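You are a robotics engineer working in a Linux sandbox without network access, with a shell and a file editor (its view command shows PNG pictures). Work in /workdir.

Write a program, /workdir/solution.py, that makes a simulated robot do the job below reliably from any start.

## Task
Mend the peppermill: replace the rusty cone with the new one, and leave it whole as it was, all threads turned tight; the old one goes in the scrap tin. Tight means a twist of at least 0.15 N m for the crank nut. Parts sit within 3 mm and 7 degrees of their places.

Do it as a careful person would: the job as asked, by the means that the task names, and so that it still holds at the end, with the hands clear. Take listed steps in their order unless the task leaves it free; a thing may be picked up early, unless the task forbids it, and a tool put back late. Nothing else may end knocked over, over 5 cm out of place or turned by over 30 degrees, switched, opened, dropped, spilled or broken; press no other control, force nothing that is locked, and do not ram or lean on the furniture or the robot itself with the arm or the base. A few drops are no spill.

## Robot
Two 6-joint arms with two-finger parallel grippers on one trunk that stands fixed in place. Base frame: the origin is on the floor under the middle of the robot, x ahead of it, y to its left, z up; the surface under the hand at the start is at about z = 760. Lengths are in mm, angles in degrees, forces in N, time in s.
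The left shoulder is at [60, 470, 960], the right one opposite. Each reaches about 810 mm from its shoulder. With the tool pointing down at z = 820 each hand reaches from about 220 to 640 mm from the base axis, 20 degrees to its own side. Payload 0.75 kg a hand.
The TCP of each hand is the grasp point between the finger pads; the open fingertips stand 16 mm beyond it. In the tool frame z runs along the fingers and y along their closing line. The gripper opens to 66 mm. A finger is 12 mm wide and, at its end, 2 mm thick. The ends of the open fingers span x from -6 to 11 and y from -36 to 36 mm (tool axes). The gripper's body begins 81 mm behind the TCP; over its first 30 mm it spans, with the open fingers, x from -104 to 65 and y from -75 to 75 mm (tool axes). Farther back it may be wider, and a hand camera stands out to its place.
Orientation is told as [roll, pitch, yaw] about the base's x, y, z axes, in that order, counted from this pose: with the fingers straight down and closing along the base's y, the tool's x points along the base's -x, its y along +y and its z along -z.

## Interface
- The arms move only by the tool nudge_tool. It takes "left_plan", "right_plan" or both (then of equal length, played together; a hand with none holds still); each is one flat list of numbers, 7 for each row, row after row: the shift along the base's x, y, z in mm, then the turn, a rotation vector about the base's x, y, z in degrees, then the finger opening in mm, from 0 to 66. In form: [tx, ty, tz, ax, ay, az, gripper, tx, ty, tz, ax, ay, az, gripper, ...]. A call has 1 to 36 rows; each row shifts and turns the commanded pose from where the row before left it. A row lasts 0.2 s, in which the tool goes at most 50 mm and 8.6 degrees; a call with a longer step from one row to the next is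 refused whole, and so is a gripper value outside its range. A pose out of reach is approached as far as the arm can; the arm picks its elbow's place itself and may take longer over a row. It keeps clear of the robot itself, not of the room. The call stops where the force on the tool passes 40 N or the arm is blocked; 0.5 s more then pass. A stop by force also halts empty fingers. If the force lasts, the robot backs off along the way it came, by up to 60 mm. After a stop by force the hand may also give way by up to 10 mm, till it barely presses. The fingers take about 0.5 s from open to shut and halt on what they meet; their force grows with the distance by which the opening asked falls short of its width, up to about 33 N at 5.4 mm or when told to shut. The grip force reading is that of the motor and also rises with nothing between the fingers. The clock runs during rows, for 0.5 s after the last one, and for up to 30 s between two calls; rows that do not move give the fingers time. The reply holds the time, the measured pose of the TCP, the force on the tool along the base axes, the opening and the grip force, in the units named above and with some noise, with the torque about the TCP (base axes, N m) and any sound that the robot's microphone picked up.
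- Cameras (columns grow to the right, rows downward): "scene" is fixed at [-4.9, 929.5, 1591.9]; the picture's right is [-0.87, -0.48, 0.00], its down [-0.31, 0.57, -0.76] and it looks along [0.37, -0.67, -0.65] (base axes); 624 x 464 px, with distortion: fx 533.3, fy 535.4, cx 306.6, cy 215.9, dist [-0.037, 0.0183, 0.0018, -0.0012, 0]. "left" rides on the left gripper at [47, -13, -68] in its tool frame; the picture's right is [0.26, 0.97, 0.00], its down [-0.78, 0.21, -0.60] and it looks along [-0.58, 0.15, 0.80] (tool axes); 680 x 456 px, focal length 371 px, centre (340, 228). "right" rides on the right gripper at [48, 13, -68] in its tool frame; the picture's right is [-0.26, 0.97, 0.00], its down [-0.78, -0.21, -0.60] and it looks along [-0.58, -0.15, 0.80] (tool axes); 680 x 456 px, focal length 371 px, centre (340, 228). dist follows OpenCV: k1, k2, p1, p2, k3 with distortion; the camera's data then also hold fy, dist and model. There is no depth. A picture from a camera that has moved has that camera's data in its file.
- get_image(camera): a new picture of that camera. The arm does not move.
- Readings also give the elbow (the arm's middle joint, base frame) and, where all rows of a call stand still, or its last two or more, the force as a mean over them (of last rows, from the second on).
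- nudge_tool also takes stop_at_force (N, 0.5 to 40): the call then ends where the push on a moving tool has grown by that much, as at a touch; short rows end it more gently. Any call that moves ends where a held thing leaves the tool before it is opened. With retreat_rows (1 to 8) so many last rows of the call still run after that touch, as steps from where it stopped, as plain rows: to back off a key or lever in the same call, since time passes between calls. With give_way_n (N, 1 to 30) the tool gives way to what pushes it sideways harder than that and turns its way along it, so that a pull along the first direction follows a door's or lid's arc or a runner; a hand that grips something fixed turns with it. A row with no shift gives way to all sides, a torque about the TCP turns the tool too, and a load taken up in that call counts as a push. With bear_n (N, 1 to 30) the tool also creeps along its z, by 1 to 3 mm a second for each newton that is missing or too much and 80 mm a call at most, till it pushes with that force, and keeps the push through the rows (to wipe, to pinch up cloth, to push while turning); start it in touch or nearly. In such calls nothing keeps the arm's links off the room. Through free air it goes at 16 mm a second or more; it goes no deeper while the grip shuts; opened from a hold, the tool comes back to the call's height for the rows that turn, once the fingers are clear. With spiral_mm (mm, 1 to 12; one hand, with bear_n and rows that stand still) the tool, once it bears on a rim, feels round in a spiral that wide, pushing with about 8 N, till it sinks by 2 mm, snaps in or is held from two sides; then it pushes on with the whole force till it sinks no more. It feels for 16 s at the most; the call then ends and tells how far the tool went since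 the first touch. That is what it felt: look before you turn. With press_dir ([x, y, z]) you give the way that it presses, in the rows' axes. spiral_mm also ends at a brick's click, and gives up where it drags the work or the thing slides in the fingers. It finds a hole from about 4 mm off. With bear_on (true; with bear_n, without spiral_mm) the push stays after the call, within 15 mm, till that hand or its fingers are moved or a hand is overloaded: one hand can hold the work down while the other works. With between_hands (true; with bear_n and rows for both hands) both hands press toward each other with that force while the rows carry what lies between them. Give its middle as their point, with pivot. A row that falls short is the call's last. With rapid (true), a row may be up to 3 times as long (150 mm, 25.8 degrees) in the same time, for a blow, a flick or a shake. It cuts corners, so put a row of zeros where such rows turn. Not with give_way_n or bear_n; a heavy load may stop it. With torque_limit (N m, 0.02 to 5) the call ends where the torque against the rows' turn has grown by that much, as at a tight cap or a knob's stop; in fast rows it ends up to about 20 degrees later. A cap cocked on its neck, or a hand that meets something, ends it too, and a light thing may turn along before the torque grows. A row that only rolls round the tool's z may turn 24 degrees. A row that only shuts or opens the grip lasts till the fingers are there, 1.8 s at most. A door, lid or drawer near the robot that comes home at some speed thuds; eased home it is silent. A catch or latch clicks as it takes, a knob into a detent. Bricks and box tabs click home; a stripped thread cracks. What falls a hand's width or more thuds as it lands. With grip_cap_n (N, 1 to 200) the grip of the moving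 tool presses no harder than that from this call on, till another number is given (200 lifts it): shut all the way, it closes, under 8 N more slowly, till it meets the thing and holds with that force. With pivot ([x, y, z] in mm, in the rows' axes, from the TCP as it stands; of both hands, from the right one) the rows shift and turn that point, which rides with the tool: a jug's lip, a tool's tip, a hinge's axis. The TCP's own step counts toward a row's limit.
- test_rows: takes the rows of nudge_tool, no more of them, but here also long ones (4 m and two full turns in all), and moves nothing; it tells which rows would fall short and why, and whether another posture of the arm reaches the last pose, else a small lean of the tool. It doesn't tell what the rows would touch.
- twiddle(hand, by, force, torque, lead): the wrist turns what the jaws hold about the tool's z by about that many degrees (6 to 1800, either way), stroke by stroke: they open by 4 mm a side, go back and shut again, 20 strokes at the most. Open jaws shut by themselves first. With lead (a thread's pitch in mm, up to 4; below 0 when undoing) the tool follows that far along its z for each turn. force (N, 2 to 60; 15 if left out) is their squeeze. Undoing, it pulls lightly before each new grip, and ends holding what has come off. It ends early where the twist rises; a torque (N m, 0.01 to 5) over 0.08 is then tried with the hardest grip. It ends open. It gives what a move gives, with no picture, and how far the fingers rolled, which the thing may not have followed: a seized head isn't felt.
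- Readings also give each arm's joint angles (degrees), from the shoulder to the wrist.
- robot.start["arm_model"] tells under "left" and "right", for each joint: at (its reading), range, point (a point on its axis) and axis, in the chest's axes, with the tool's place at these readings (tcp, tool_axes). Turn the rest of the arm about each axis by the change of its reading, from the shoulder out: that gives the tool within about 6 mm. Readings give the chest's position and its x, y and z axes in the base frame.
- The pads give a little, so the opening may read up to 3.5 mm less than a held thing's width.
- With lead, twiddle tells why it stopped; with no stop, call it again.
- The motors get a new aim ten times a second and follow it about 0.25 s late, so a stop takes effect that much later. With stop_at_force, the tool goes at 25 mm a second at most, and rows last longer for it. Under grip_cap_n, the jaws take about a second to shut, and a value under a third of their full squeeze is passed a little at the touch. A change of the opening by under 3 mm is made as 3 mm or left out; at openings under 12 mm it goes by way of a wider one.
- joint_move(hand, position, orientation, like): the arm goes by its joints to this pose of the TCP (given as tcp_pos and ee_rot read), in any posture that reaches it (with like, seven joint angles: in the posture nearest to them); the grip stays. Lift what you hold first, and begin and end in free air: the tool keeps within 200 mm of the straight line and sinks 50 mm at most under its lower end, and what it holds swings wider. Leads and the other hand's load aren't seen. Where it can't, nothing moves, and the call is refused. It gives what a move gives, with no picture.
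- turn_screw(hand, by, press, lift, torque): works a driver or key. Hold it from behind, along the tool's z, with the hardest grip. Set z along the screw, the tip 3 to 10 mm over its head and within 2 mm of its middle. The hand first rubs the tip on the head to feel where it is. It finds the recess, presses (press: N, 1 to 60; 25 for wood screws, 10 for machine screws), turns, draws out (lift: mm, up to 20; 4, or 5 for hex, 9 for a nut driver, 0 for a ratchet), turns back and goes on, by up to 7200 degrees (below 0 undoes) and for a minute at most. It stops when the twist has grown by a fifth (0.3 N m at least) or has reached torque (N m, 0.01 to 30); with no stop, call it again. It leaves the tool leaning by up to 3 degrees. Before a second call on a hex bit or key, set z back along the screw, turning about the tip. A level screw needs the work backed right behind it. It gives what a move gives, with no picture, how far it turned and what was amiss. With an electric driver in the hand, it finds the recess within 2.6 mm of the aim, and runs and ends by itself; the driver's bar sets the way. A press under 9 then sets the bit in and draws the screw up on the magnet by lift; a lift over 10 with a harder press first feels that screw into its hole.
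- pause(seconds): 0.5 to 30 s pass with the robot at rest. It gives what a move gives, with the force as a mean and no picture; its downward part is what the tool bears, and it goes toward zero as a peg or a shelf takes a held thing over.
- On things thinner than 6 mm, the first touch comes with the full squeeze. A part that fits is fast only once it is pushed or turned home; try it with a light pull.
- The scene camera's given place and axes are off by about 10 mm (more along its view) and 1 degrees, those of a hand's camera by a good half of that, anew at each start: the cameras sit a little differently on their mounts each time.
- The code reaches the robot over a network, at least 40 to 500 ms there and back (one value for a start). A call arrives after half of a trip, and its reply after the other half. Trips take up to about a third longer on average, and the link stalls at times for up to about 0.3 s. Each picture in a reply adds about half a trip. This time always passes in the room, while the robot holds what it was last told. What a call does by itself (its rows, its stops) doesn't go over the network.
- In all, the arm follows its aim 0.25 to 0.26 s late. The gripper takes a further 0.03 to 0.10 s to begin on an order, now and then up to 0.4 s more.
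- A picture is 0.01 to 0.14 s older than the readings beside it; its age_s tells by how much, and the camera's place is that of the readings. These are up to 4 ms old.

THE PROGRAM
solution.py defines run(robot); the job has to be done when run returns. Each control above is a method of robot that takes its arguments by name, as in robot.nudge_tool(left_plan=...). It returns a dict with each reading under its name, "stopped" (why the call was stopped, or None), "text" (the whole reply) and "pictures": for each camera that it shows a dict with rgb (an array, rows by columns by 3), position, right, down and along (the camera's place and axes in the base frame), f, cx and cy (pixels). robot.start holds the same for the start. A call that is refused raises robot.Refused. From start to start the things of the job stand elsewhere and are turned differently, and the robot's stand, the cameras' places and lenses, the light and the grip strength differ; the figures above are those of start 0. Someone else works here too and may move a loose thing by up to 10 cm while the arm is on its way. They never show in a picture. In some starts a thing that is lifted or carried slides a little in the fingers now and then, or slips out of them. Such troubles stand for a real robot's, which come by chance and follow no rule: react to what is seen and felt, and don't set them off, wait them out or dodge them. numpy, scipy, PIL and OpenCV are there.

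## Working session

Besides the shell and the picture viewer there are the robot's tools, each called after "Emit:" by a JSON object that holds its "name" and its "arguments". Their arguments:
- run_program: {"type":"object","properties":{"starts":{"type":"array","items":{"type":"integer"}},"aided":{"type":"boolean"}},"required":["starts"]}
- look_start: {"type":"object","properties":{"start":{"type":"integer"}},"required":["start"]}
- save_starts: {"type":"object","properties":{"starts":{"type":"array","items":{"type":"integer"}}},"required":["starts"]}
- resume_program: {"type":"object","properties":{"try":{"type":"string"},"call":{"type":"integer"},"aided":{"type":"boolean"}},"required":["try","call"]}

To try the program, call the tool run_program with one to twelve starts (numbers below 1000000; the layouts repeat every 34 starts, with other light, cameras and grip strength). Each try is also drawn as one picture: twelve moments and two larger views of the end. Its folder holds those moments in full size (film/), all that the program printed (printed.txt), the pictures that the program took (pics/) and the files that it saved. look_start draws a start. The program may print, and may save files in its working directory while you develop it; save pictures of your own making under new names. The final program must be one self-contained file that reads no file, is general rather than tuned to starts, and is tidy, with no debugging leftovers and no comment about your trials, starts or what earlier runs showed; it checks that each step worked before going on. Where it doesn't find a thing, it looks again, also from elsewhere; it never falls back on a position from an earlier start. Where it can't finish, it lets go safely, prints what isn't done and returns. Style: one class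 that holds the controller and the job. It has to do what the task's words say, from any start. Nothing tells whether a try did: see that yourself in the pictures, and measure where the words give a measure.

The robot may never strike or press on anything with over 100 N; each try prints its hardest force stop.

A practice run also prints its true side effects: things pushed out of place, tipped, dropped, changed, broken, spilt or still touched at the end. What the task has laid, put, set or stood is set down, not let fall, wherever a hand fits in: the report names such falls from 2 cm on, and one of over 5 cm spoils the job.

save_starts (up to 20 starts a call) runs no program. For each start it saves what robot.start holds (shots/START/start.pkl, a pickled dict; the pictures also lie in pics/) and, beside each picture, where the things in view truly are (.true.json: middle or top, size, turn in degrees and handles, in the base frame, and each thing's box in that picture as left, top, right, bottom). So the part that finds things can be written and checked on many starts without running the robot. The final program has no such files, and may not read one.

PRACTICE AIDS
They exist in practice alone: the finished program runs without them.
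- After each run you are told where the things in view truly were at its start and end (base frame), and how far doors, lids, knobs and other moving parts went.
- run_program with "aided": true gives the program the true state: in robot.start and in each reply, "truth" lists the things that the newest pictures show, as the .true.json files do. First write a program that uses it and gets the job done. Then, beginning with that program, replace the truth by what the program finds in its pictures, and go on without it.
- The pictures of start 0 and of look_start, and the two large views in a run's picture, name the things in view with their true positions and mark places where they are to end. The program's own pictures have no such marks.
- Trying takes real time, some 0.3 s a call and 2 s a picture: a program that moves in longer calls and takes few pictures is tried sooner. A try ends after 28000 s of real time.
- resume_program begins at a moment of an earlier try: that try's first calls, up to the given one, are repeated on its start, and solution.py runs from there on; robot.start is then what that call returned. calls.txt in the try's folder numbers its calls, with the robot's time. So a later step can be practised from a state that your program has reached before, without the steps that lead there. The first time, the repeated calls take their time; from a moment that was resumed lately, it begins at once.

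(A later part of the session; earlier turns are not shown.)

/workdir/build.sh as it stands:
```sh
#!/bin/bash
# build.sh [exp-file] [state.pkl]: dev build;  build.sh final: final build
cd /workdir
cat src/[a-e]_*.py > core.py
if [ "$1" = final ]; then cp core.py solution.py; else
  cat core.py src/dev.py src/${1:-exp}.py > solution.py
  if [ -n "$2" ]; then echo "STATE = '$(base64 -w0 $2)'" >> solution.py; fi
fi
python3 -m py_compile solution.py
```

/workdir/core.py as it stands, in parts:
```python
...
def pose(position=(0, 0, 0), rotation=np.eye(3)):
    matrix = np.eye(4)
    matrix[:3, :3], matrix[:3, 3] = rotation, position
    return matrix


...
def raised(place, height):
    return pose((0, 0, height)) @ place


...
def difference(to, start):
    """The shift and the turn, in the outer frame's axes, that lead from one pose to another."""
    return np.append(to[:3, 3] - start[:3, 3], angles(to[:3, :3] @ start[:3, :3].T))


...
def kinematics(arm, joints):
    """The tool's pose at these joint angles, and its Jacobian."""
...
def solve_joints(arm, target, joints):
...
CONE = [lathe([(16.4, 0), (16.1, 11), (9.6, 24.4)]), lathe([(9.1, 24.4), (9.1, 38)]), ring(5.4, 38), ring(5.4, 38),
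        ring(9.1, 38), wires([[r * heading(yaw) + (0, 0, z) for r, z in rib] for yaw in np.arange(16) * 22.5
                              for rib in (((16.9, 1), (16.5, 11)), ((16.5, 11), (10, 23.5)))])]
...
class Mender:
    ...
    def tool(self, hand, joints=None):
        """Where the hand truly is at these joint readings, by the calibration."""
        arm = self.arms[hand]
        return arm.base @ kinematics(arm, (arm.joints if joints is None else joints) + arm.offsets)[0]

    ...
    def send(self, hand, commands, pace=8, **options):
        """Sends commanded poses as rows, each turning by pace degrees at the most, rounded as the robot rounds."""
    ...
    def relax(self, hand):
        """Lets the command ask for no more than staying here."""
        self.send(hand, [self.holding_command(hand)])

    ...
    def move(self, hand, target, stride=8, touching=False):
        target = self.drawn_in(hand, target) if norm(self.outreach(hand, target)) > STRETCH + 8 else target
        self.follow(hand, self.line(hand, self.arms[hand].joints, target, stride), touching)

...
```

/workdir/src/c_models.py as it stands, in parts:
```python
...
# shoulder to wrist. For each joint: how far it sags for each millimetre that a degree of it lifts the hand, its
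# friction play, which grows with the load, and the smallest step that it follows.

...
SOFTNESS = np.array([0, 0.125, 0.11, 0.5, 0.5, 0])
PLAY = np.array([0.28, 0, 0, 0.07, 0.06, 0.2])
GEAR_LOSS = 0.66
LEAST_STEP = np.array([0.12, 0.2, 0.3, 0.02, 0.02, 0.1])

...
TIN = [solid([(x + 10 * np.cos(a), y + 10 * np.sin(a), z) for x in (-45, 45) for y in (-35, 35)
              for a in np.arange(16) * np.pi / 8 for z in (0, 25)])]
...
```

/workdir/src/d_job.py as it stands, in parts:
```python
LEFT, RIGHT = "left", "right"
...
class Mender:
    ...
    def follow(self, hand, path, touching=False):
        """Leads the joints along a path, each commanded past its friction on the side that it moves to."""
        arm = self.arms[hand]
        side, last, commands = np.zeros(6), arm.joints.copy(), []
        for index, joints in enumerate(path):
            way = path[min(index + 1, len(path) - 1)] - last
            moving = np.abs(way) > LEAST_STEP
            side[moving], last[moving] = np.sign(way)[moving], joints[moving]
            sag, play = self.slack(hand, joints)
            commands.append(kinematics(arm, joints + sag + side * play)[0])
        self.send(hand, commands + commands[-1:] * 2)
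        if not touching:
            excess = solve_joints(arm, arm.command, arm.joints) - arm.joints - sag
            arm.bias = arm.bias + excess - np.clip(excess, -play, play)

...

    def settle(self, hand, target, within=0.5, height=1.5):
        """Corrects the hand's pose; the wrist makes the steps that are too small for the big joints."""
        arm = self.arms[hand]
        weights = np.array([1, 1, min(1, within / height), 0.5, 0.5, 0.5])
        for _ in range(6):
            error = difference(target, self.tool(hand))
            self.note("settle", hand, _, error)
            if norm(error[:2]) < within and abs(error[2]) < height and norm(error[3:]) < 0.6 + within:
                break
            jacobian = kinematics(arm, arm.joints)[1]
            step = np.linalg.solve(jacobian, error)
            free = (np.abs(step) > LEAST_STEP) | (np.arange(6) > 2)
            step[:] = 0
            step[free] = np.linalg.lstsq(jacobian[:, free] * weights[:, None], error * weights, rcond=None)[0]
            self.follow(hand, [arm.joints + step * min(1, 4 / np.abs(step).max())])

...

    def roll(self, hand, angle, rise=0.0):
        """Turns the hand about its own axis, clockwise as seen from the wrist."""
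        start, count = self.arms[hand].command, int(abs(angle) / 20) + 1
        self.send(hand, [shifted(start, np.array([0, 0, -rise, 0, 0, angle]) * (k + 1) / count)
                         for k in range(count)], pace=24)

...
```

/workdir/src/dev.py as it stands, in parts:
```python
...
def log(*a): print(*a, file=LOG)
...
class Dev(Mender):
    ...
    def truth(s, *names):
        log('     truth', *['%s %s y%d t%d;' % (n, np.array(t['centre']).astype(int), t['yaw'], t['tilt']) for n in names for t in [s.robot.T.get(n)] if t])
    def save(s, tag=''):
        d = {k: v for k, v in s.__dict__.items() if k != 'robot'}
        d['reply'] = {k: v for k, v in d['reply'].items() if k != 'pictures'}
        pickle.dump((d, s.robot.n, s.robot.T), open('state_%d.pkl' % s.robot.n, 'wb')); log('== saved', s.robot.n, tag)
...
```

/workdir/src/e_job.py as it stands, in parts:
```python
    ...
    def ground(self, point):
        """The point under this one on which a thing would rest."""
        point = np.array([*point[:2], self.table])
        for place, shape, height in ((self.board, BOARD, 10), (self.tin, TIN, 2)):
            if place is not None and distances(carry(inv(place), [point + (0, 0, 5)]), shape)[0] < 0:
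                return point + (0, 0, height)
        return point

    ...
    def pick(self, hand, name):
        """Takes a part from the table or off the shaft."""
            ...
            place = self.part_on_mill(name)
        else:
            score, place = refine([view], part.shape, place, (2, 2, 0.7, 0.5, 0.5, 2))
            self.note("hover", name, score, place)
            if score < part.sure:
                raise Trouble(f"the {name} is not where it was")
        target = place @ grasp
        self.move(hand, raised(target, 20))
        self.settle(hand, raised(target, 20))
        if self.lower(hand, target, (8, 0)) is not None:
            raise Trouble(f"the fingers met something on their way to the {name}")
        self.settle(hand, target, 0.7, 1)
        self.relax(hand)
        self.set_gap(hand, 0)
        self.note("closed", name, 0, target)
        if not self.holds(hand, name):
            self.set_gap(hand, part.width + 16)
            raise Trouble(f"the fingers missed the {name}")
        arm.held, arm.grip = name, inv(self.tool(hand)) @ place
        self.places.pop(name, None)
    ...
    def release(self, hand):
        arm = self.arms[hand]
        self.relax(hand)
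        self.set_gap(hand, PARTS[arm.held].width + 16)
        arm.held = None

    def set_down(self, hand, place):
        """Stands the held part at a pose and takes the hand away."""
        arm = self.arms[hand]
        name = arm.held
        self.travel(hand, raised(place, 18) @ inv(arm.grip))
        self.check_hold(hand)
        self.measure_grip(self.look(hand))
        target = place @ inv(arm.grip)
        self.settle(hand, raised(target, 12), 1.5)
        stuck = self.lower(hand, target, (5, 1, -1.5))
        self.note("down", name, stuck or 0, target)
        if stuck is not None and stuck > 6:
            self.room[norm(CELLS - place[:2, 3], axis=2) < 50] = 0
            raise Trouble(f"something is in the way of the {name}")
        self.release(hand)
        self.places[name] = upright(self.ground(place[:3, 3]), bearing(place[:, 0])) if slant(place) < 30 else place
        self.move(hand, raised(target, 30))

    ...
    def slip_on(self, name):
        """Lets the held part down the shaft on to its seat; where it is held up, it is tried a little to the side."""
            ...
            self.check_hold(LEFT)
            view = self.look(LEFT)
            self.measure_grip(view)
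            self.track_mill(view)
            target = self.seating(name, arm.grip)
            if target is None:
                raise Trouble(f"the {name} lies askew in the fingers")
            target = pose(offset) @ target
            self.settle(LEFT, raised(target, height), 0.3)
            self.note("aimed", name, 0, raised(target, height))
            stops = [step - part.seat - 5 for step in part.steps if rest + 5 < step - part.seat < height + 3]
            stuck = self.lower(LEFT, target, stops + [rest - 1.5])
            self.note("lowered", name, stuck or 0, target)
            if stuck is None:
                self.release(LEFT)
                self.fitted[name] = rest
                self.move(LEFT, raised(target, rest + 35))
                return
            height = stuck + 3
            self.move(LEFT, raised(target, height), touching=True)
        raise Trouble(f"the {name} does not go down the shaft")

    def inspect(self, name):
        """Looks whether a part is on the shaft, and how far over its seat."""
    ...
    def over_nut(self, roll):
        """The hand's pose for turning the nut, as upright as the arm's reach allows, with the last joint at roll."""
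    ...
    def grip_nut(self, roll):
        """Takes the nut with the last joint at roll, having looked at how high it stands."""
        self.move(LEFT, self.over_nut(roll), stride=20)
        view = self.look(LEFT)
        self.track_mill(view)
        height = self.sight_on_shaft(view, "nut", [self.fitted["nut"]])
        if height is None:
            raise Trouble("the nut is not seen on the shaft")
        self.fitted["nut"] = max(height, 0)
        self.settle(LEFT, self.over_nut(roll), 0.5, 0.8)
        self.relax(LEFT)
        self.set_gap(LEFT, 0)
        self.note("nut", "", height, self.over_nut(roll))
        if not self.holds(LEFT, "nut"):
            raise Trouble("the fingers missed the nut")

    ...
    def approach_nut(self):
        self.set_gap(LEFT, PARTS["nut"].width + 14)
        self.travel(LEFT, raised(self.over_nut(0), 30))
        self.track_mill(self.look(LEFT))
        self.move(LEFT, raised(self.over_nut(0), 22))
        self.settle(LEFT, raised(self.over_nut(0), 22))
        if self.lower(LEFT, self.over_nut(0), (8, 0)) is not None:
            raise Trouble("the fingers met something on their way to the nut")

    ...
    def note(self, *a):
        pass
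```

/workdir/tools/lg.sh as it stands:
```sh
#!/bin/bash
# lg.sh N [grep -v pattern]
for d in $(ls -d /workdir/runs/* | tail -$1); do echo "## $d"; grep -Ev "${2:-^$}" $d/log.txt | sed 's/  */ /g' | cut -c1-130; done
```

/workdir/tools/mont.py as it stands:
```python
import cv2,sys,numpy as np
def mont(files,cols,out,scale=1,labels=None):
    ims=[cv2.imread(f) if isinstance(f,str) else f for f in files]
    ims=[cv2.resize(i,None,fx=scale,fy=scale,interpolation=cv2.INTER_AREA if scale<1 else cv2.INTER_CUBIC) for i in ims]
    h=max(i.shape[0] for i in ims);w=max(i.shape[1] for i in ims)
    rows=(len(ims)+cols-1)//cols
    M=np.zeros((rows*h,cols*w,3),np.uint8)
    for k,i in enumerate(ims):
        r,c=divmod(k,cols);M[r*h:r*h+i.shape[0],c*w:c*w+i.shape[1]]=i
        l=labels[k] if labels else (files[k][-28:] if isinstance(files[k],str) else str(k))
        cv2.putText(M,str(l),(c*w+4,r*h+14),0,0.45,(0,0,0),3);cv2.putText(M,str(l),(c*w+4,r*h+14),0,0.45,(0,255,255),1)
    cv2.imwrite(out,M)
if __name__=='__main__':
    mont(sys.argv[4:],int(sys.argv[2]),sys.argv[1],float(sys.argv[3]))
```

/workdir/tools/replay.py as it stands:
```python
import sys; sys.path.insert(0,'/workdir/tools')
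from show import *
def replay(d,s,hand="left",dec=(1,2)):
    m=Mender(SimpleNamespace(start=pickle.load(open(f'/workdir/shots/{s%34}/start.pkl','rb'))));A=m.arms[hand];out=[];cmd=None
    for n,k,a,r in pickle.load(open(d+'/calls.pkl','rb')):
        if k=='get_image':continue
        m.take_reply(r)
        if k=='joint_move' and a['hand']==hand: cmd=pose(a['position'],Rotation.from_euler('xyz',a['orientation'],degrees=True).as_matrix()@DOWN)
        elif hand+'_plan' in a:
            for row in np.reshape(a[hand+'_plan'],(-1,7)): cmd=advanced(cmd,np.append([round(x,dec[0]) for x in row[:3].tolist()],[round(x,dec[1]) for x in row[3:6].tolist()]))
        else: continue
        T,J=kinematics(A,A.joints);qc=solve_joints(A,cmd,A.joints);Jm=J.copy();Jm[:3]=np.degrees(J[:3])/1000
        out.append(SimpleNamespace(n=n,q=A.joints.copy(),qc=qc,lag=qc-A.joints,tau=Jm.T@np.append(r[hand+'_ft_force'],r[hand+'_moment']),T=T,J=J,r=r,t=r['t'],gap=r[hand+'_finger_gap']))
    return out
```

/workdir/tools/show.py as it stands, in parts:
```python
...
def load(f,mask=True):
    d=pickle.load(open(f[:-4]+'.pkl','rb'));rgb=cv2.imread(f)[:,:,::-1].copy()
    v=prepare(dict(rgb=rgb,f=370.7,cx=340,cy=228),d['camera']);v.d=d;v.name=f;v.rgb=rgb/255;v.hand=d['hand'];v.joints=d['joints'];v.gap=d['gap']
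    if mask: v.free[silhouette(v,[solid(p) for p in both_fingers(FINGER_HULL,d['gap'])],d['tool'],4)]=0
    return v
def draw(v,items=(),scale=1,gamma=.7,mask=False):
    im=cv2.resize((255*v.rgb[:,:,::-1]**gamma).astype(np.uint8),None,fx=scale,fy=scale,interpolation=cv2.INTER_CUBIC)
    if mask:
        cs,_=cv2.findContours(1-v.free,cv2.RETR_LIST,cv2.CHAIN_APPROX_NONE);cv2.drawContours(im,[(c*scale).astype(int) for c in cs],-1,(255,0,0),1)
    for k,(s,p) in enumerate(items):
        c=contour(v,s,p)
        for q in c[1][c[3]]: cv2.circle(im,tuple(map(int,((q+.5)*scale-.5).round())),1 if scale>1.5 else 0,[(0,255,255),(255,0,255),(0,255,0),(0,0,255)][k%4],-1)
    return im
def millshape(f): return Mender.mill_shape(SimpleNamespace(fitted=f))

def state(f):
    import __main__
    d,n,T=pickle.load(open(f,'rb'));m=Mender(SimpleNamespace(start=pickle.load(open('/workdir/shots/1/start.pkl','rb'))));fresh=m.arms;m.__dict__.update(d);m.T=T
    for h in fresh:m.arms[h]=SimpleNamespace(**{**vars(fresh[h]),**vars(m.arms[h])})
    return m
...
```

Emit:
{"name": "run_program", "arguments": {"starts": [3,7], "aided": true}}

```text
start 3: the program ran to its end; ended at 354 s after 186 calls; force stops 0; side effects: none; picture: runs/023_start3/film.png
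truly, at the start (base frame, mm): peppermill middle [359.0, 61.0, 851.0], turned -65.0 degrees; new cone middle [350.0, 351.0, 789.0], turned -43.0 degrees; brass hopper middle [365.0, 64.0, 868.0], turned -65.0 degrees; hopper lid middle [365.0, 64.0, 906.0], turned -65.0 degrees; mill crank middle [379.0, 34.0, 938.0], turned -65.0 degrees; crank nut middle [365.0, 64.0, 940.0], turned -65.0 degrees; scrap top [416.0, -183.0, 764.0], turned -79.0 degrees; scrap tin middle [416.0, -183.0, 772.0], turned -79.0 degrees; spares board middle [400.0, 316.0, 771.0], turned -84.0 degrees
truly, at the end (base frame, mm): peppermill middle [352.0, 74.0, 851.0], turned -59.0 degrees; new cone middle [350.0, 351.0, 789.0], turned -43.0 degrees; brass hopper middle [357.0, 78.0, 868.0], turned -59.0 degrees; hopper lid middle [357.0, 78.0, 906.0], turned -59.0 degrees; mill crank middle [375.0, 47.0, 933.0], turned -59.0 degrees; crank nut middle [358.0, 77.0, 946.0], turned 100.0 degrees; scrap top [416.0, -183.0, 764.0], turned -79.0 degrees; peppermill leaflet middle [656.0, 98.0, 893.0], turned -94.0 degrees; spares board middle [400.0, 316.0, 771.0], turned -84.0 degrees; scrap tin middle [416.0, -183.0, 772.0], turned -79.0 degrees
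EXC

start 7: the program ran to its end; ended at 794 s after 439 calls; force stops 0; side effects: sm cone is still touched; picture: runs/023_start7/film.png
truly, at the start (base frame, mm): peppermill middle [393.0, 119.0, 851.0], turned -63.0 degrees; new cone middle [361.0, 359.0, 789.0], turned 61.0 degrees; brass hopper middle [398.0, 122.0, 868.0], turned -63.0 degrees; hopper lid middle [398.0, 122.0, 906.0], turned -63.0 degrees; mill crank middle [413.0, 92.0, 938.0], turned -63.0 degrees; crank nut middle [398.0, 122.0, 940.0], turned -63.0 degrees; scrap top [427.0, -130.0, 764.0], turned -70.0 degrees; scrap tin middle [427.0, -130.0, 772.0], turned -70.0 degrees; spares board middle [390.0, 378.0, 771.0], turned -68.0 degrees; peppermill leaflet middle [669.0, 170.0, 893.0], turned -89.0 degrees
truly, at the end (base frame, mm): peppermill middle [407.0, 98.0, 851.0], turned -59.0 degrees; new cone middle [412.0, 101.0, 865.0], turned -3.0 degrees; brass hopper middle [518.0, 359.0, 790.0], turned -25.0 degrees; hopper lid middle [275.0, 311.0, 774.0], turned 41.0 degrees; mill crank middle [505.0, 214.0, 777.0], turned -74.0 degrees; crank nut middle [339.0, 232.0, 770.0], turned 161.0 degrees; rusty cone middle [430.0, -127.0, 783.0], turned -110.0 degrees; scrap top [427.0, -130.0, 764.0], turned -70.0 degrees; scrap tin middle [427.0, -130.0, 772.0], turned -70.0 degrees; peppermill leaflet middle [669.0, 170.0, 893.0], turned -89.0 degrees; spares board middle [390.0, 378.0, 771.0], turned -68.0 degrees
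truly, parts that move: nutcracker lever turns from 0 (shut) to 100 (open) degrees: 100 at the start, 100 to 100 on the way, 100 at the end
EXC
```

```bash
cd /workdir; tools/lg.sh 2 "shaft nut| nut  |~~~"; sed -n 20,40p $(ls -d runs/* | tail -1)/settle.txt
```

```text
## /workdir/runs/023_start3
 truth brass hopper [365 64 868] y-65 t0; new cone [350 351 789] y-43 t0;
mill [362.9 66.6 760.6]
#48 examine new cone 0.32 [346.8 353.3 771. ] yaw -8 tilt 1
== saved 48 found
#51 mill 0.66 [-0.6 -0.7 0.1 -0.1 0.1 -0.2]
#59 mill 0.62 [-0.3 1.1 -0.3 -0.1 0. 0.1]
#71 mill 0.60 [-1.5 1.3 0.1 -0.1 -0.1 3.2]
#80 mill 0.58 [-1.2 2.7 0.1 -0.4 -0.1 1. ]
#89 mill 0.62 [ 0.1 0.1 -0.2 -0.4 -0.2 -0.2]
#99 mill 0.61 [ 0.1 -1. -0. -0.4 -0.2 -0. ]
#113 mill 0.64 [ 0.3 -0.7 -0.1 -0.4 -0.2 -0.1]
#127 mill 0.62 [-0.7 0.6 0.3 -0.4 -0.2 -1. ]
#139 mill 0.64 [ 0.4 -0.8 0. -0.4 -0.2 -0. ]
#149 mill 0.57 [-0.8 2.9 0. -0.5 -0.1 2.5]
#163 mill 0.62 [ 0.3 -1.1 -0.1 -0.4 -0.2 0.1]
== saved 175 unscrewed
 truth brass hopper [357 78 868] y-59 t0;
#178 mill 0.72 [-0.4 -0.9 0.5 -0.1 0.2 -0.1]
Traceback (most recent call last):
 File "solution.py", line 1410, in run
 try: exp(m, 'left')
 File "solution.py", line 1422, in exp
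 m.pick(L, n); m.park(L); m.save(n + ' off')
 File "solution.py", line 1169, in pick
 raise Trouble(f"the fingers met something on their way to the {name}")
<run_path>.Trouble: the fingers met something on their way to the nut

## /workdir/runs/023_start7
 truth brass hopper [398 122 868] y-63 t0; new cone [361 359 789] y61 t0;
mill [397.8 118.4 761.1]
#48 examine new cone 0.39 [363.3 355.8 771.1] yaw 4 tilt 1
== saved 48 found
#51 mill 0.79 [-0.3 0.5 -0.2 0.1 0.2 0.1]
#60 mill 0.71 [-0.1 -0.8 -0.1 -0. -0. -0.1]
#70 mill 0.68 [ 0.5 -0.8 -0.1 0. -0.1 2.7]
#79 mill 0.67 [ 0.4 0.1 -0.3 0.1 -0.1 0.2]
#93 mill 0.67 [ 0.1 -0.1 0.1 0.1 -0. 0.2]
#103 mill 0.69 [-0.2 -1.6 0.2 0.2 0. 1.1]
#113 mill 0.67 [ 0.4 -0. 0.1 0.2 -0. -0. ]
#127 mill 0.67 [-0.1 0.3 -0.1 0.3 -0. 0.2]
#136 mill 0.67 [ 0. 0.8 0. 0.4 -0. 0.1]
#144 mill 0.67 [ 0.1 0.8 -0.2 0.3 -0. 0.1]
#158 mill 0.67 [ 0.7 -0.1 0.2 0.1 -0.2 0.2]
== saved 171 unscrewed
 truth brass hopper [400 116 868] y-58 t0;
#174 mill 0.80 [ 0.5 0.6 0.2 0.2 -0. 0.1]
#181 closed nut 0.00 err [-0.4 0.7 -0.7 0.1 -0.2 -0.1] F [0.3, -1.2, 0.9] gap 21.3
#183 mill 0.70 [ 0.4 -0. -0.1 0. -0.1 0.1]
#185 grip nut 0.65 [-0. 0.1 -0.1 0.3 0.9 0. ]
#187 grip nut 0.62 [ 0.1 0. -0.2 0. 0.1 -0. ]
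#191 down nut 0.00 err [ 1. 0.3 -0.1 -0. -0.2 0.3] F [2.0, -1.5, 1.4] gap 21.3
== saved 194 nut off
#197 mill 0.82 [ 0.2 0.3 -0.1 0.1 -0. 0. ]
#202 closed crank 0.00 err [ 0. -0.1 -0.8 0. 0.1 0. ] F [0.4, 0.9, -0.2] gap 19.2
#204 mill 0.69 [ 0.4 -0.2 -0.2 -0.1 -0.2 -0.1]
#206 grip crank 0.55 [-0.2 0.3 0.3 8.6 4.9 -0.2]
#208 grip crank 0.46 [-0. -0.2 -0.5 3.5 1.2 0.2]
#213 down crank 0.00 err [ 2. -0.9 0.8 -0.2 -0.7 0. ] F [-1.4, -0.3, 2.6] gap 19.2
== saved 216 crank off
#219 mill 0.61 [0.3 0. 0.4 0. 0. 0.1]
#227 closed lid 0.00 err [ 0.1 -0.3 0.3 -0.1 -0.1 -0. ] F [0.8, -0.8, 0.4] gap 18.5
#229 mill 0.69 [ 0. 0.1 -0.4 -0. -0.1 0. ]
#231 grip lid 0.68 [-0.3 0. -0.2 -0.1 -0.1 -0.1]
#233 grip lid 0.69 [ 0. 0. -0.1 0. 0. -0. ]
#237 down lid 0.00 err [ 0.6 -0.3 -0.5 -0.1 -0.1 -0.3] F [-1.9, 1.7, 16.3] gap 18.5
== saved 240 lid off
#243 mill 0.62 [ 0.2 -0.1 -0.1 0. 0. -0.1]
#254 closed hopper 0.00 err [-0.7 1.3 0.3 0.6 0.2 -0.3] F [-1.7, 1.4, 0.3] gap 58.4
#256 mill 0.68 [-0.1 0.2 -0.3 -0. -0.1 0. ]
#258 grip hopper 0.60 [ 0.1 0.5 -0.3 0.2 0. 0. ]
#260 grip hopper 0.65 [-0.1 0. -0. -0. 0.1 -0.1]
#264 down hopper 0.00 err [ 1.9 -0.9 0.3 -0.1 -0.5 0.3] F [0.9, -0.6, 0.4] gap 58.4
== saved 267 hopper off
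#270 mill 0.38 [-0.1 -0.3 0.2 0. 0.1 0.1]
#276 closed old cone 0.00 err [ 0.2 0.2 0. 0.3 0. -0.1] F [-1.0, 1.1, 0.8] gap 17.8
#278 mill 0.58 [ 0.1 0.5 -0.3 0. 0. 0.2]
#280 grip old cone 0.43 [-0.2 0.2 1.8 -0.4 -0.4 0.4]
#282 grip old cone 0.43 [-0. 0.1 0. 0.1 -0. 0.3]
#286 down old cone 0.00 err [-1.3 0.3 1.3 0.1 0.1 0. ] F [-2.6, 5.9, 7.2] gap 17.1
== saved 289 old cone off
#295 examine old cone 0.40 [291.2 4.8 762.2] yaw -75 tilt 1
#298 hover old cone 0.36 [291.2 3.6 763.4] yaw -75 tilt 0
#311 closed old cone 0.00 err [ 0. -0.1 -0.1 -0.2 0.3 0.2] F [-2.4, -5.7, -0.8] gap 17.1
#313 grip old cone 0.44 [-0.5 0. 0.5 -0. 0.2 -2.7]
#317 tin 0.39 [ 422.5 -135. 760.2] yaw 109 tilt 1
#319 grip old cone 0.36 [ 0. -0.1 0.4 -0. -0.2 -0.8]
#323 down old cone 5.50 err [ 2.2 1.1 5.5 0.2 -0.4 0.2] F [-5.9, -5.5, 7.2] gap 17.1
#331 examine old cone 0.33 [ 426.1 -131.8 766.8] yaw -9 tilt 2
#335 tin 0.46 [ 423.2 -134.5 759.4] yaw 109 tilt 1
== saved 336 scrapped True
#341 examine new cone 0.39 [363.5 355.7 771.3] yaw 4 tilt 1
#344 hover new cone 0.41 [362.4 356.2 772.9] yaw 4 tilt 0
#352 closed new cone 0.00 err [-0.2 0.1 -0.5 0.2 0.2 -0.2] F [-3.4, 0.5, 0.3] gap 17.8
#354 grip new cone 0.53 [-0.5 -0. -0.1 -0.2 -1. -0.4]
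== saved 354 new cone picked
#356 grip new cone 0.51 [ 0. 0. -0. 0.1 -0. -0.1]
#356 mill 0.66 [-0.3 0.2 0.7 0. -0. -0.1]
#362 aimed new cone 0.00 err [ 0.8 -0.2 -2. -0. 0. 0.6] F [7.3, -7.0, 0.5] gap 17.8
#366 lowered new cone 2.11 err [-0.8 0.7 2.1 0.2 -0. -0.1] F [1.5, 0.7, 8.6] gap 17.8
#368 grip new cone 0.40 [ 0. -0.2 0.7 -0.8 -0.1 -0.2]
#368 mill 0.59 [-0.1 -0.2 -0.5 0. -0. -0.4]
#371 aimed new cone 0.00 err [ 0.2 0.2 -0.9 0.4 0. 0.2] F [-0.3, 1.9, -1.4] gap 17.8
#372 lowered new cone 2.94 err [ 1. -1.5 2.9 -0.3 -0.4 0.4] F [3.8, -3.5, 7.3] gap 17.8
#374 grip new cone 0.41 [-0.1 -0.7 0.1 -1.3 0.1 -1.4]
#374 mill 0.58 [ 1.7 -2.2 -0. 0. 0. -0.2]
#380 aimed new cone 0.00 err [-0.8 -0.9 2. -0. 0. 0.2] F [-4.0, 3.9, -2.9] gap 17.8
#381 lowered new cone 2.51 err [ 0.2 -2.8 2.5 -0.5 -0.2 0.1] F [-1.0, 0.2, 10.0] gap 17.1
#383 grip new cone 0.40 [ -0. 0.1 0.2 -0.8 -0.3 -12.2]
#383 mill 0.60 [ 1.7 -2.4 -0.2 0. 0. -0.1]
#389 aimed new cone 0.00 err [ 1.1 -0.1 -0.5 -0.1 0.2 0.4] F [9.1, -8.3, -2.3] gap 17.1
#390 lowered new cone 3.10 err [ 1. -0.3 3.1 -0.6 -0.6 0.1] F [5.5, -5.5, 4.5] gap 17.1
#392 grip new cone 0.35 [ 0. -0. 0.1 -0.1 0. -0. ]
#392 mill 0.58 [ 1.3 -1.6 0.1 0. 0. 0.1]
#392 aimed new cone 0.00 err [ 0. 0.2 0.3 -0.5 -0.5 -0.2] F [-7.0, 7.0, -1.4] gap 17.1
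#393 lowered new cone 3.19 err [ 0.1 -0.6 3.2 -0.5 -0.4 -0.2] F [-5.1, 4.9, 4.2] gap 17.1
#395 grip new cone 0.36 [ 0. -0. -0. -0. -0. -0.]
#395 mill 0.60 [ 0.4 -0.7 -0.2 0. 0. -0.1]
#401 aimed new cone 0.00 err [ 0.2 -0.6 -1.1 0.1 -0.3 -0.1] F [-4.2, 6.1, -0.5] gap 17.1
#402 lowered new cone 3.22 err [ 0.6 -1.2 3.2 0. -0.3 0.1] F [2.0, -1.7, 10.3] gap 17.1
#404 grip new cone 0.36 [ 0.1 -0.2 0.1 -0.3 -0.1 0.3]
#404 mill 0.57 [ 2.2 -2.1 -0.2 0.1 0. -0.2]
#410 aimed new cone 0.00 err [-0.6 -0.9 1.8 -0.2 -0. -0.1] F [0.4, -3.6, 1.2] gap 17.1
#411 lowered new cone 3.41 err [ 0.2 -1. 3.4 -0.1 0. -0.1] F [-7.4, 6.7, 7.1] gap 17.1
#413 grip new cone 0.34 [ 0. -0.1 -0. -0.1 -0.1 0.1]
#413 mill 0.60 [ 0.7 -0.1 0. 0. 0. -0. ]
#419 aimed new cone 0.00 err [ 0.8 0.6 -1. -0. 0.3 0.2] F [-2.0, 3.7, -4.0] gap 17.1
#420 lowered new cone 3.21 err [ 0.8 0.1 3.2 0. -0.1 0. ] F [4.7, -4.8, 8.9] gap 17.1
#422 grip new cone 0.37 [ 0.1 -0.3 0.2 -0.6 -0.2 0.2]
#422 mill 0.57 [ 2.2 -2.6 0.1 0. 0. -0.3]
#428 aimed new cone 0.00 err [-0.5 -0.5 0.9 -0.3 0.1 0. ] F [-0.9, 3.8, -3.0] gap 17.1
#429 lowered new cone 3.42 err [-0.3 -0.7 3.4 -0.4 -0.1 -0.1] F [4.5, -3.6, 10.7] gap 17.1
#431 grip new cone 0.35 [ 0.1 -0.1 -0. -0.1 -0.1 -0. ]
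#431 mill 0.60 [-0.7 -1.4 0.2 0. 0. 0. ]
#437 aimed new cone 0.00 err [-0. -1.5 1.3 -0.2 -0.1 -0.1] F [-5.3, 4.0, -2.5] gap 17.1
#438 lowered new cone 2.88 err [ 0.3 -1.6 2.9 -0.4 -0.1 -0. ] F [4.2, -4.1, 10.0] gap 17.1
Traceback (most recent call last):
 File "solution.py", line 1410, in run
 try: exp(m, 'left')
 File "solution.py", line 1425, in exp
 m.pick(L, n); m.save(n + ' picked'); m.slip_on(n); log('inspect', m.inspect(n)); m.save(n + ' on')
 File "solution.py", line 1259, in slip_on
 raise Trouble(f"the {name} does not go down the shaft")
<run_path>.Trouble: the new cone does not go down the shaft

#103 0 [-1.4 -1.   0.6  0.2  0.1 -0.1] [-0.01, 0.06, 0.05, 0.17, -0.2, -0.12]
#104 1 [-0.1 -2.   0.4 -0.1  0.  -0.1] [0.13, 0.06, 0.05, 0.17, -0.2, -0.12]
#105 2 [0.3 0.4 0.4 0.1 0.1 0.1] [0.13, 0.14, -0.17, 0.17, 0.1, -0.12]
#113 0 [-0.7  1.3 -0.9  0.6  0.1  0.1] [0.13, 0.14, -0.17, 0.02, 0.28, -0.12]
#114 1 [ 1.3 -0.9 -1.5 -0.  -0.4  0.2] [0.13, 0.14, -0.17, -0.04, 0.02, 0.02]
#115 2 [ 0.3 -0.7 -1.4  0.   0.   0.1] [0.13, 0.14, -0.17, -0.0, -0.11, 0.11]
#116 3 [-1.1  1.1 -1.3  0.5  0.5 -0.3] [0.13, 0.14, -0.17, 0.06, 0.29, 0.11]
#117 4 [-0.2  0.2 -1.5  0.2  0.2 -0.2] [0.13, 0.14, -0.17, 0.1, 0.29, -0.07]
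#118 5 [ 1.1 -1.  -1.8 -0.1 -0.2 -0. ] [0.13, 0.14, -0.17, 0.1, -0.05, -0.1]
#127 0 [-0.4  0.6 -0.5  0.1  0.   0.2] [0.13, 0.2, -0.17, 0.06, 0.07, -0.1]
#128 1 [ 0.2 -0.1 -0.6  0.   0.   0.2] [0.13, 0.2, -0.17, 0.06, 0.26, 0.03]
#136 0 [-0.  -0.1  0.4 -0.1 -0.2 -0.1] [0.13, 0.2, -0.17, 0.06, 0.01, -0.02]
#144 0 [-1.1  0.5  1.8  0.2 -0.   0.1] [0.13, 0.11, -0.17, -0.02, 0.11, -0.02]
#145 1 [ 0.6 -0.4  1.2 -0.1 -0.3  0.1] [0.13, 0.04, -0.17, 0.12, 0.11, -0.02]
#146 2 [ 0.   0.4  0.8  0.1 -0.2  0.1] [0.13, 0.04, -0.17, -0.0, 0.01, -0.02]
#147 3 [-0.6 -0.5 -0.7 -0.1 -0.1  0.2] [0.13, 0.04, -0.17, -0.0, -0.1, -0.02]
#148 4 [-1.   0.3 -0.7  0.   0.   0.2] [0.13, 0.04, -0.17, 0.22, -0.07, 0.08]
#149 5 [ 0.8  1.  -0.9  0.3 -0.4 -0.1] [0.13, 0.04, -0.17, 0.03, -0.04, 0.08]
#158 0 [-1.1  0.8 -1.9  0.3  0.2 -0. ] [0.13, 0.04, -0.08, 0.02, -0.29, 0.08]
#159 1 [-1.1  0.1 -0.9  0.2  0.3  0. ] [0.13, 0.04, -0.08, 0.19, -0.14, 0.08]
#160 2 [ 1.2  1.  -0.9  0.4 -0.3 -0.1] [0.13, 0.04, -0.08, -0.01, -0.14, 0.08]
```

```bash
cd /workdir; cat > /tmp/a.py <<'EOF'
import sys; sys.path.insert(0,'/workdir/tools')
from replay import *
R=replay('runs/023_start3',3)
for r in R[-10:]:print(r.n,r.T[:3,3].round(1),r.q,r.lag,r.r['left_ft_force'])
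EOF
python3 /tmp/a.py
cat > src/exp_id.py <<'EOF'
def exp(m, L):
    np.set_printoptions(precision=2)
    A = m.arms[L]
    m.move(L, raised(m.tool(L), 30)); m.relax(L)
    for j in (4, 3, 0):
        qc = solve_joints(A, A.command, A.joints)
        for d in (.15, .15, .15, -.2, -.2, -.2, .4, -.4, .7, -.7, 1.5, -1.5) if j else (.3, .15, .15, .15, -.5, -.2, -.2, -.2, 1, -1, 1):
            qc[j] += d; out = []
            for k in range(3):
                m.send(L, [kinematics(A, qc)[0]] * (1, 1, 8)[k]); out.append((solve_joints(A, A.command, A.joints) - A.joints)[[j, 2]])
            log(j, d, *np.array(out).T)
EOF
./build.sh exp_id runs/023_start3/state_175.pkl
```

```text
176 [352.9  74.  987.4] [52.93 26.62 66.12  1.39 85.76 -6.71] [ 0.01 -1.92 -0.66  0.02 -0.12  0.12] [0.6, -1.5, -3.2]
177 [353.4  73.1 994.1] [52.9  26.51 65.03  1.52 86.6  -3.64] [-0.3  -1.98 -0.52  0.08 -0.35  0.54] [0.0, -1.2, -3.7]
179 [353.2  73.7 976.4] [52.88 26.82 67.9   1.5  83.71 -3.42] [-0.07 -0.66 -0.38 -0.06 -0.24  0.55] [-5.1, 7.2, -1.5]
180 [355.2  72.7 976.4] [52.88 26.86 67.83  1.22 83.21 -3.2 ] [-0.03 -1.33 -0.44  0.12 -0.03  0.19] [6.0, -7.0, 1.5]
181 [353.7  72.6 976.5] [52.91 26.84 67.85  1.51 83.43 -3.1 ] [-0.05 -1.26 -0.52  0.04  0.15 -0.1 ] [2.8, -4.7, 0.3]
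182 [353.5  73.  976.5] [52.9  26.83 67.86  1.52 83.54 -3.62] [-0.01 -1.26 -0.54 -0.2   0.21  0.21] [2.7, -5.0, -0.4]
183 [354.2  74.6 976.4] [52.89 26.78 67.96  1.1  83.67 -3.48] [-0.01 -1.22 -0.61  0.09  0.11  0.44] [1.2, -1.8, -1.1]
184 [354.3  74.5 978.7] [52.85 26.77 67.53  1.2  84.11 -3.32] [ 0.01 -1.28 -0.84  0.32  0.    0.41] [-2.6, 4.0, -4.1]
185 [353.1  73.4 979.1] [52.87 26.81 67.39  1.59 84.22 -3.23] [-0.06 -1.33 -0.35  0.24 -0.3   0.06] [-1.2, 1.6, -2.1]
186 [354.1  71.9 970. ] [52.87 26.78 69.22  1.64 81.63 -3.21] [-0.06 -1.08  0.2   0.04 -0.27 -0.16] [1.3, -3.6, 1.9]
```

Emit:
{"name": "resume_program", "arguments": {"try": "023_start3", "call": 175}}

```text
start 3: the program ran to its end; ended at 478 s after 107 calls; force stops 0; side effects: none; picture: runs/024_start3/film.png
truly, at the start (base frame, mm): peppermill middle [359.0, 61.0, 851.0], turned -65.0 degrees; new cone middle [350.0, 351.0, 789.0], turned -43.0 degrees; brass hopper middle [365.0, 64.0, 868.0], turned -65.0 degrees; hopper lid middle [365.0, 64.0, 906.0], turned -65.0 degrees; mill crank middle [379.0, 34.0, 938.0], turned -65.0 degrees; crank nut middle [365.0, 64.0, 940.0], turned -65.0 degrees; scrap top [416.0, -183.0, 764.0], turned -79.0 degrees; scrap tin middle [416.0, -183.0, 772.0], turned -79.0 degrees; spares board middle [400.0, 316.0, 771.0], turned -84.0 degrees
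truly, at the end (base frame, mm): peppermill middle [352.0, 74.0, 851.0], turned -59.0 degrees; new cone middle [350.0, 351.0, 789.0], turned -43.0 degrees; brass hopper middle [357.0, 78.0, 868.0], turned -59.0 degrees; hopper lid middle [357.0, 78.0, 906.0], turned -59.0 degrees; mill crank middle [375.0, 47.0, 933.0], turned -59.0 degrees; crank nut middle [358.0, 77.0, 946.0], turned 100.0 degrees; scrap top [416.0, -183.0, 764.0], turned -79.0 degrees; peppermill leaflet middle [656.0, 98.0, 893.0], turned -94.0 degrees; scrap tin middle [416.0, -183.0, 772.0], turned -79.0 degrees; spares board middle [400.0, 316.0, 771.0], turned -84.0 degrees
```

```bash
cd /workdir; tools/lg.sh 1
```

```text
## /workdir/runs/024_start3
4 0.15 [0.18 0.17 0.12] [-0.6 -0.61 -0.53]
4 0.15 [0.05 0.08 0.06] [-0.5 -0.58 -0.56]
4 0.15 [0.21 0.23 0.21] [-0.58 -0.63 -0.61]
4 -0.2 [-0.04 -0.08 -0.12] [-0.68 -0.61 -0.56]
4 -0.2 [-0.2 -0.2 -0.26] [-0.53 -0.53 -0.43]
4 -0.2 [-0.51 -0.53 -0.41] [-0.35 -0.33 -0.41]
4 0.4 [-0.04 -0.04 -0.03] [-0.27 -0.27 -0.3 ]
4 -0.4 [0.12 0.03 0.01] [-0.44 -0.47 -0.45]
4 0.7 [0.37 0.41 0.46] [-0.41 -0.49 -0.59]
4 -0.7 [-0.04 -0.1 -0.16] [-0.6 -0.51 -0.41]
4 1.5 [ 0.17 -0.3 -0.23] [-0.5 -0.46 -0.48]
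4 -1.5 [-0.43 -0.32 -0.35] [-0.38 -0.44 -0.39]
3 0.15 [0.09 0.09 0.07] [-0.33 -0.3 -0.37]
3 0.15 [0.31 0.31 0.31] [-0.4 -0.43 -0.4 ]
3 0.15 [0.06 0.06 0.06] [-0.33 -0.33 -0.3 ]
3 -0.2 [-0.14 -0.14 -0.14] [-0.32 -0.25 -0.19]
3 -0.2 [-0.34 -0.34 -0.24] [-0.21 -0.19 -0.18]
3 -0.2 [-0.06 -0.06 -0.06] [-0.31 -0.31 -0.31]
3 0.4 [0.04 0.04 0.04] [-0.22 -0.22 -0.25]
3 -0.4 [-0.07 0.03 0.03] [-0.47 -0.54 -0.56]
3 0.7 [0.28 0.19 0.19] [-0.57 -0.56 -0.44]
3 -0.7 [-0.12 -0.12 -0.13] [-0.52 -0.5 -0.51]
3 1.5 [0.35 0.16 0.16] [-0.44 -0.34 -0.35]
3 -1.5 [-0.22 -0.2 -0.2 ] [-0.42 -0.36 -0.24]
0 0.3 [0.29 0.29 0.26] [-0.16 -0.19 -0.14]
0 0.15 [0.34 0.32 0.26] [-0.11 -0.08 -0.03]
0 0.15 [0.4 0.39 0.4 ] [-0.05 -0.1 -0.12]
0 0.15 [0.53 0.52 0.49] [-0.13 -0.16 -0.16]
0 -0.5 [-0.01 -0.01 -0. ] [-0.17 -0.17 -0.15]
0 -0.2 [-0.19 -0.19 -0.16] [-0.13 -0.08 -0.2 ]
0 -0.2 [-0.27 -0.24 -0.21] [-0.17 -0.21 -0.28]
0 -0.2 [-0.32 -0.32 -0.29] [-0.45 -0.45 -0.43]
0 1 [0.44 0.43 0.42] [-0.28 -0.32 -0.37]
0 -1 [-0.26 -0.22 -0.19] [-0.45 -0.42 -0.41]
0 1 [0.37 0.36 0.35] [-0.48 -0.5 -0.49]
```

```bash
cd /workdir; cat > src/exp_id.py <<'EOF'
def exp(m, L):
    np.set_printoptions(precision=2)
    A = m.arms[L]; rnd = np.random.default_rng(0)
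    m.move(L, raised(m.tool(L), 30)); m.relax(L)
    base = solve_joints(A, A.command, A.joints); W = np.array([.8, 0, 0, 1, 1.2, 1])
    S = dict(step=[1.2] * 3, ramp=[1.2, 1.2, 1.2, 1, .8, .6, .4, .2], slow=[1, 1, 1] + list(np.arange(.9, 0, -.1)), dith=[1, -.8, .6, -.4], dith2=[.8, .8, -.6, -.6, .45, .45, -.3, -.3], dith3=[1, -1, .85, -.7, .6, -.5, .4, -.3])
    for name, seq in S.items():
        out = []
        for k in range(14):
            q = base + rnd.uniform(-.5, .5, 6) * W
            m.send(L, [kinematics(A, q + W * x)[0] for x in seq + [0, 0, 0]]); out.append(solve_joints(A, A.command, A.joints) - A.joints)
        log(name, np.mean(out, 0), np.std(out, 0))
EOF
./build.sh exp_id runs/023_start3/state_175.pkl
```

```text
(no output)
```

Emit:
{"name": "resume_program", "arguments": {"try": "023_start3", "call": 175}}

```text
start 3: the program ran to its end; ended at 565 s after 86 calls; force stops 0; side effects: none; picture: runs/025_start3/film.png
truly, at the start (base frame, mm): peppermill middle [359.0, 61.0, 851.0], turned -65.0 degrees; new cone middle [350.0, 351.0, 789.0], turned -43.0 degrees; brass hopper middle [365.0, 64.0, 868.0], turned -65.0 degrees; hopper lid middle [365.0, 64.0, 906.0], turned -65.0 degrees; mill crank middle [379.0, 34.0, 938.0], turned -65.0 degrees; crank nut middle [365.0, 64.0, 940.0], turned -65.0 degrees; scrap top [416.0, -183.0, 764.0], turned -79.0 degrees; scrap tin middle [416.0, -183.0, 772.0], turned -79.0 degrees; spares board middle [400.0, 316.0, 771.0], turned -84.0 degrees
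truly, at the end (base frame, mm): peppermill middle [352.0, 74.0, 851.0], turned -59.0 degrees; new cone middle [350.0, 351.0, 789.0], turned -43.0 degrees; brass hopper middle [357.0, 78.0, 868.0], turned -59.0 degrees; hopper lid middle [357.0, 78.0, 906.0], turned -59.0 degrees; mill crank middle [375.0, 47.0, 933.0], turned -59.0 degrees; crank nut middle [358.0, 77.0, 946.0], turned 100.0 degrees; scrap top [416.0, -183.0, 764.0], turned -79.0 degrees; peppermill leaflet middle [656.0, 98.0, 893.0], turned -94.0 degrees; scrap tin middle [416.0, -183.0, 772.0], turned -79.0 degrees; spares board middle [400.0, 316.0, 771.0], turned -84.0 degrees
```

```bash
cd /workdir; tools/lg.sh 1
```

```text
## /workdir/runs/025_start3
step [-0.36 -1.21 -0.33 -0.04 -0.34 -0.32] [0.11 0.05 0.13 0.11 0.16 0.17]
ramp [-0.28 -1.08 -0.55 -0.13 -0.13 -0.21] [0.07 0.04 0.19 0.12 0.18 0.12]
slow [-0.33 -1.06 -0.39 -0.02 -0.15 -0.26] [0.07 0.03 0.13 0.12 0.17 0.13]
dith [-0.04 -1. -0.54 0.11 0.06 0.06] [0.07 0.02 0.22 0.1 0.22 0.1 ]
dith2 [ 0.01 -1. -0.59 0.12 0.09 -0.02] [0.07 0.02 0.18 0.1 0.2 0.14]
dith3 [-0.05 -0.99 -0.48 0.06 0. -0.01] [0.08 0.04 0.2 0.06 0.19 0.11]
```

```bash
cd /workdir; python3 - <<'EOF'
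import pickle,sys
sys.path.insert(0,'tools')
from show import *
for n in (267,354):
    m=state(f'runs/023_start7/state_{n}.pkl');print({k:(np.round(v['centre'],1).tolist(),v.get('size')) for k,v in m.T.items() if 'cone' in k or k=='peppermill'})
ims=[]
for f in ('v270','v356','v368','v431'):
    v=load(f'runs/023_start7/{f}.png');ims.append(draw(v,[(millshape(v.d['fitted']),v.d['mill'])]+([(CONE,v.d['tool']@v.d['grip'])] if v.d['held'] else []))[:330,140:560])
    print(v.d['truth'].get('new cone',{}).get('centre'))
mont(ims,2,'v/a.png',1.5)
EOF
```

```text
{'peppermill': ([394.0, 113.0, 851.0], [114.0, 126.0, 183.0]), 'new cone': ([361.0, 359.0, 789.0], [34.0, 34.0, 38.0]), 'rusty cone': ([399.0, 116.0, 863.0], [34.0, 34.0, 38.0])}
{'peppermill': ([394.0, 114.0, 851.0], [114.0, 126.0, 183.0]), 'new cone': ([359.0, 360.0, 804.0], [34.0, 34.0, 38.0]), 'rusty cone': ([430.0, -127.0, 783.0], [34.0, 34.0, 38.0])}
[361.0, 359.0, 789.0]
[401.0, 118.0, 971.0]
[399.0, 117.0, 865.0]
[409.0, 102.0, 869.0]
```

View /workdir/v/a.png

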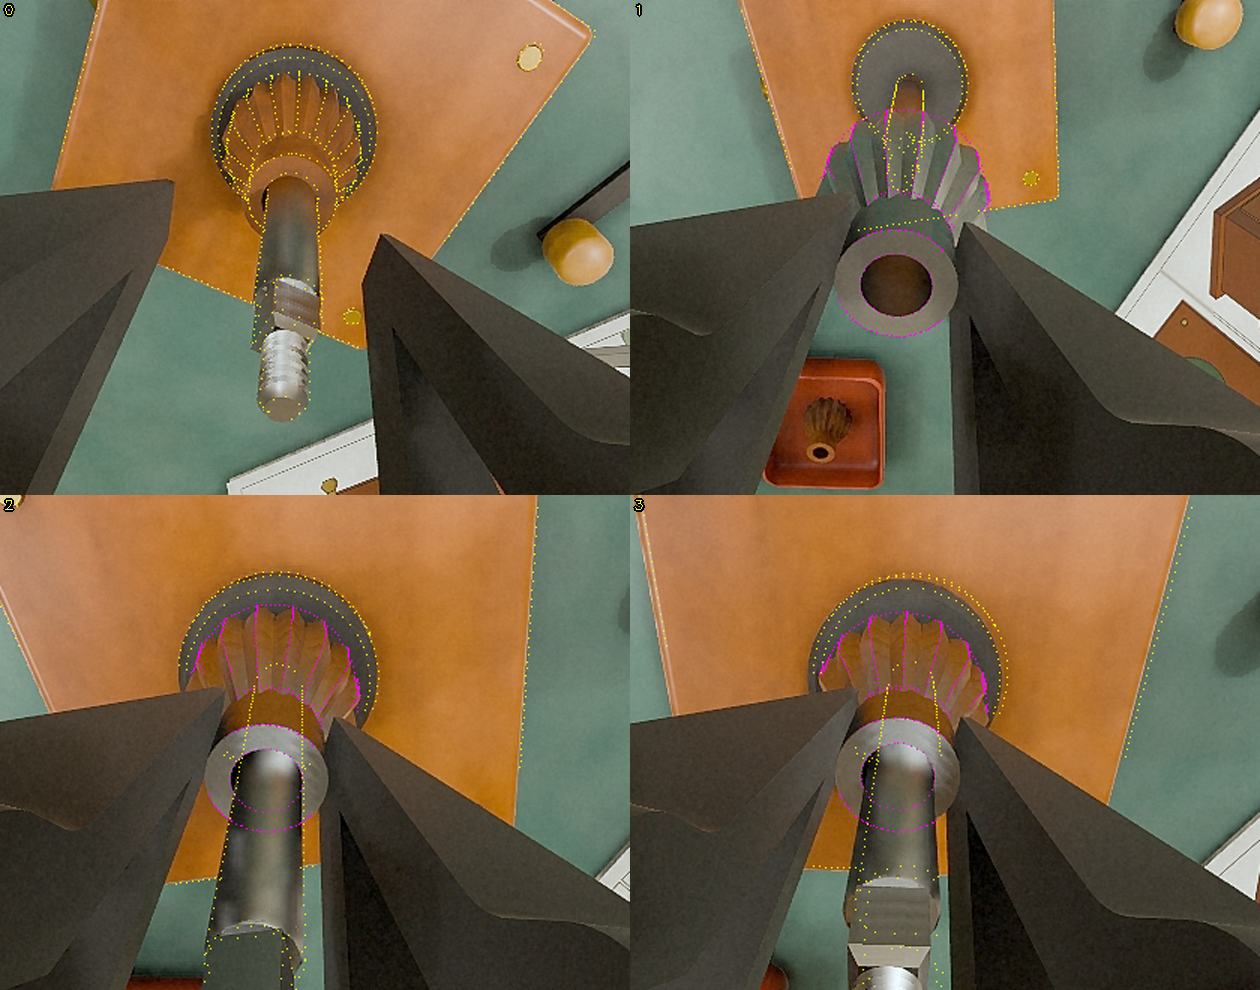

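```bash
cd /workdir
python3 - <<'EOF'
p='src/d_job.py';s=open(p).read()
old=s[s.index("    def settle(self, hand"):s.index("    def roll(self, hand")]
new='''    def settle(self, hand, target, within=0.7, height=2.0):
        """Corrects the hand's pose. The wrist makes the steps that are too small for the big joints; where it would
        stick, it goes too far and comes back."""
        arm = self.arms[hand]
        weights = np.array([1, 1, within / height, 0.5, 0.5, 0.5])
        for attempt in range(8):
            error = difference(target, self.tool(hand))
            self.note("settle", hand, attempt, error)
            if norm(error[:2]) < within * (1 + attempt / 12) and abs(error[2]) < height and norm(error[3:]) < 1.3:
                break
            jacobian = kinematics(arm, arm.joints)[1]
            step = np.linalg.solve(jacobian, error)
            free = (np.abs(step) > LEAST_STEP) | (np.arange(6) > 2)
            step[:] = 0
            step[free] = np.linalg.lstsq(jacobian[:, free] * weights[:, None], error * weights, rcond=None)[0]
            step[np.abs(step) < LEAST_STEP] = 0
            goal = arm.joints + step * min(1, 4 / max(np.abs(step).max(), 4))
            kick = np.sign(step) * KICK * (np.abs(step) < KICK)
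            self.follow(hand, [goal + kick, goal + kick, goal + kick, goal] if kick.any() else [goal])

    def lower(self, hand, target, heights):
        """Goes down through these heights over a pose; gives the one at which something holds it up, or None."""
        def reached(height):
            self.move(hand, raised(target, height), stride=6, touching=True)
            return self.tool(hand)[2, 3] - target[2, 3]

        for height in heights:
            first = reached(height)
            if first > height + 5.5 or (first > height + 2.5 and reached(height - 2.5) > first - 1):
                return first
        return None

'''
s=s.replace(old,new)
s=s.replace("np.clip(excess, -play, play)","np.clip(excess, -play - STICTION, play + STICTION)")
open(p,'w').write(s)
p='src/c_models.py';s=open(p).read()
s=s.replace("""# friction play, which grows with the load, and the smallest step that it follows.""","""# friction play, which grows with the load, how much more it may stick at rest, the smallest step that is asked of
# it, and the step that is sure to free it.""")
s=s.replace("PLAY = np.array([0.28, 0, 0, 0.07, 0.06, 0.2])","PLAY = np.array([0.3, 0, 0, 0.07, 0.17, 0.22])")
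s=s.replace("LEAST_STEP = np.array([0.12, 0.2, 0.3, 0.02, 0.02, 0.1])","STICTION = np.array([0.1, 0, 0, 0.25, 0.25, 0.3])\nLEAST_STEP = np.array([0.22, 0.2, 0.3, 0.08, 0.1, 0.3])\nKICK = np.array([0, 0, 0, 0.45, 0.5, 0])")
open(p,'w').write(s)
p='src/e_job.py';s=open(p).read()
s=s.replace("(self.tin, TIN, 2))","(self.tin, TIN, 4))")
s=s.replace("if stuck is not None and stuck > 6:","if stuck is not None and stuck > 7:")
s=s.replace("self.settle(hand, raised(target, 20))","self.settle(hand, raised(target, 20), 1.5, 4)").replace("self.settle(hand, target, 0.7, 1)","self.settle(hand, target, 0.9, 1.6)")
s=s.replace("self.settle(hand, raised(target, 12), 1.5)","self.settle(hand, raised(target, 12), 2.5, 4)")
s=s.replace("self.settle(LEFT, raised(target, height), 0.3)","self.settle(LEFT, raised(target, height), 0.5, 2.5)")
s=s.replace("""            if stuck is None:
                self.release(LEFT)""","""            if stuck is None or stuck < rest + 4.5:
                self.release(LEFT)""")
s=s.replace("self.settle(LEFT, self.over_nut(roll), 0.5, 0.8)","self.settle(LEFT, self.over_nut(roll), 0.6, 1.6)")
s=s.replace("self.settle(LEFT, raised(self.over_nut(0), 22))","self.settle(LEFT, raised(self.over_nut(0), 22), 1.5, 4)")
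open(p,'w').write(s)
EOF
cat > src/exp2.py <<'EOF'
def exp(m, L):
    for n in ('new cone', 'hopper', 'lid', 'crank', 'nut'):
        m.pick(L, n); m.save(n + ' picked'); m.slip_on(n); log('inspect', m.inspect(n)); m.save(n + ' on')
        m.truth('new cone', 'brass hopper', 'hopper lid', 'mill crank', 'crank nut')
EOF
./build.sh exp2 runs/023_start7/state_336.pkl
```

```text
(no output)
```

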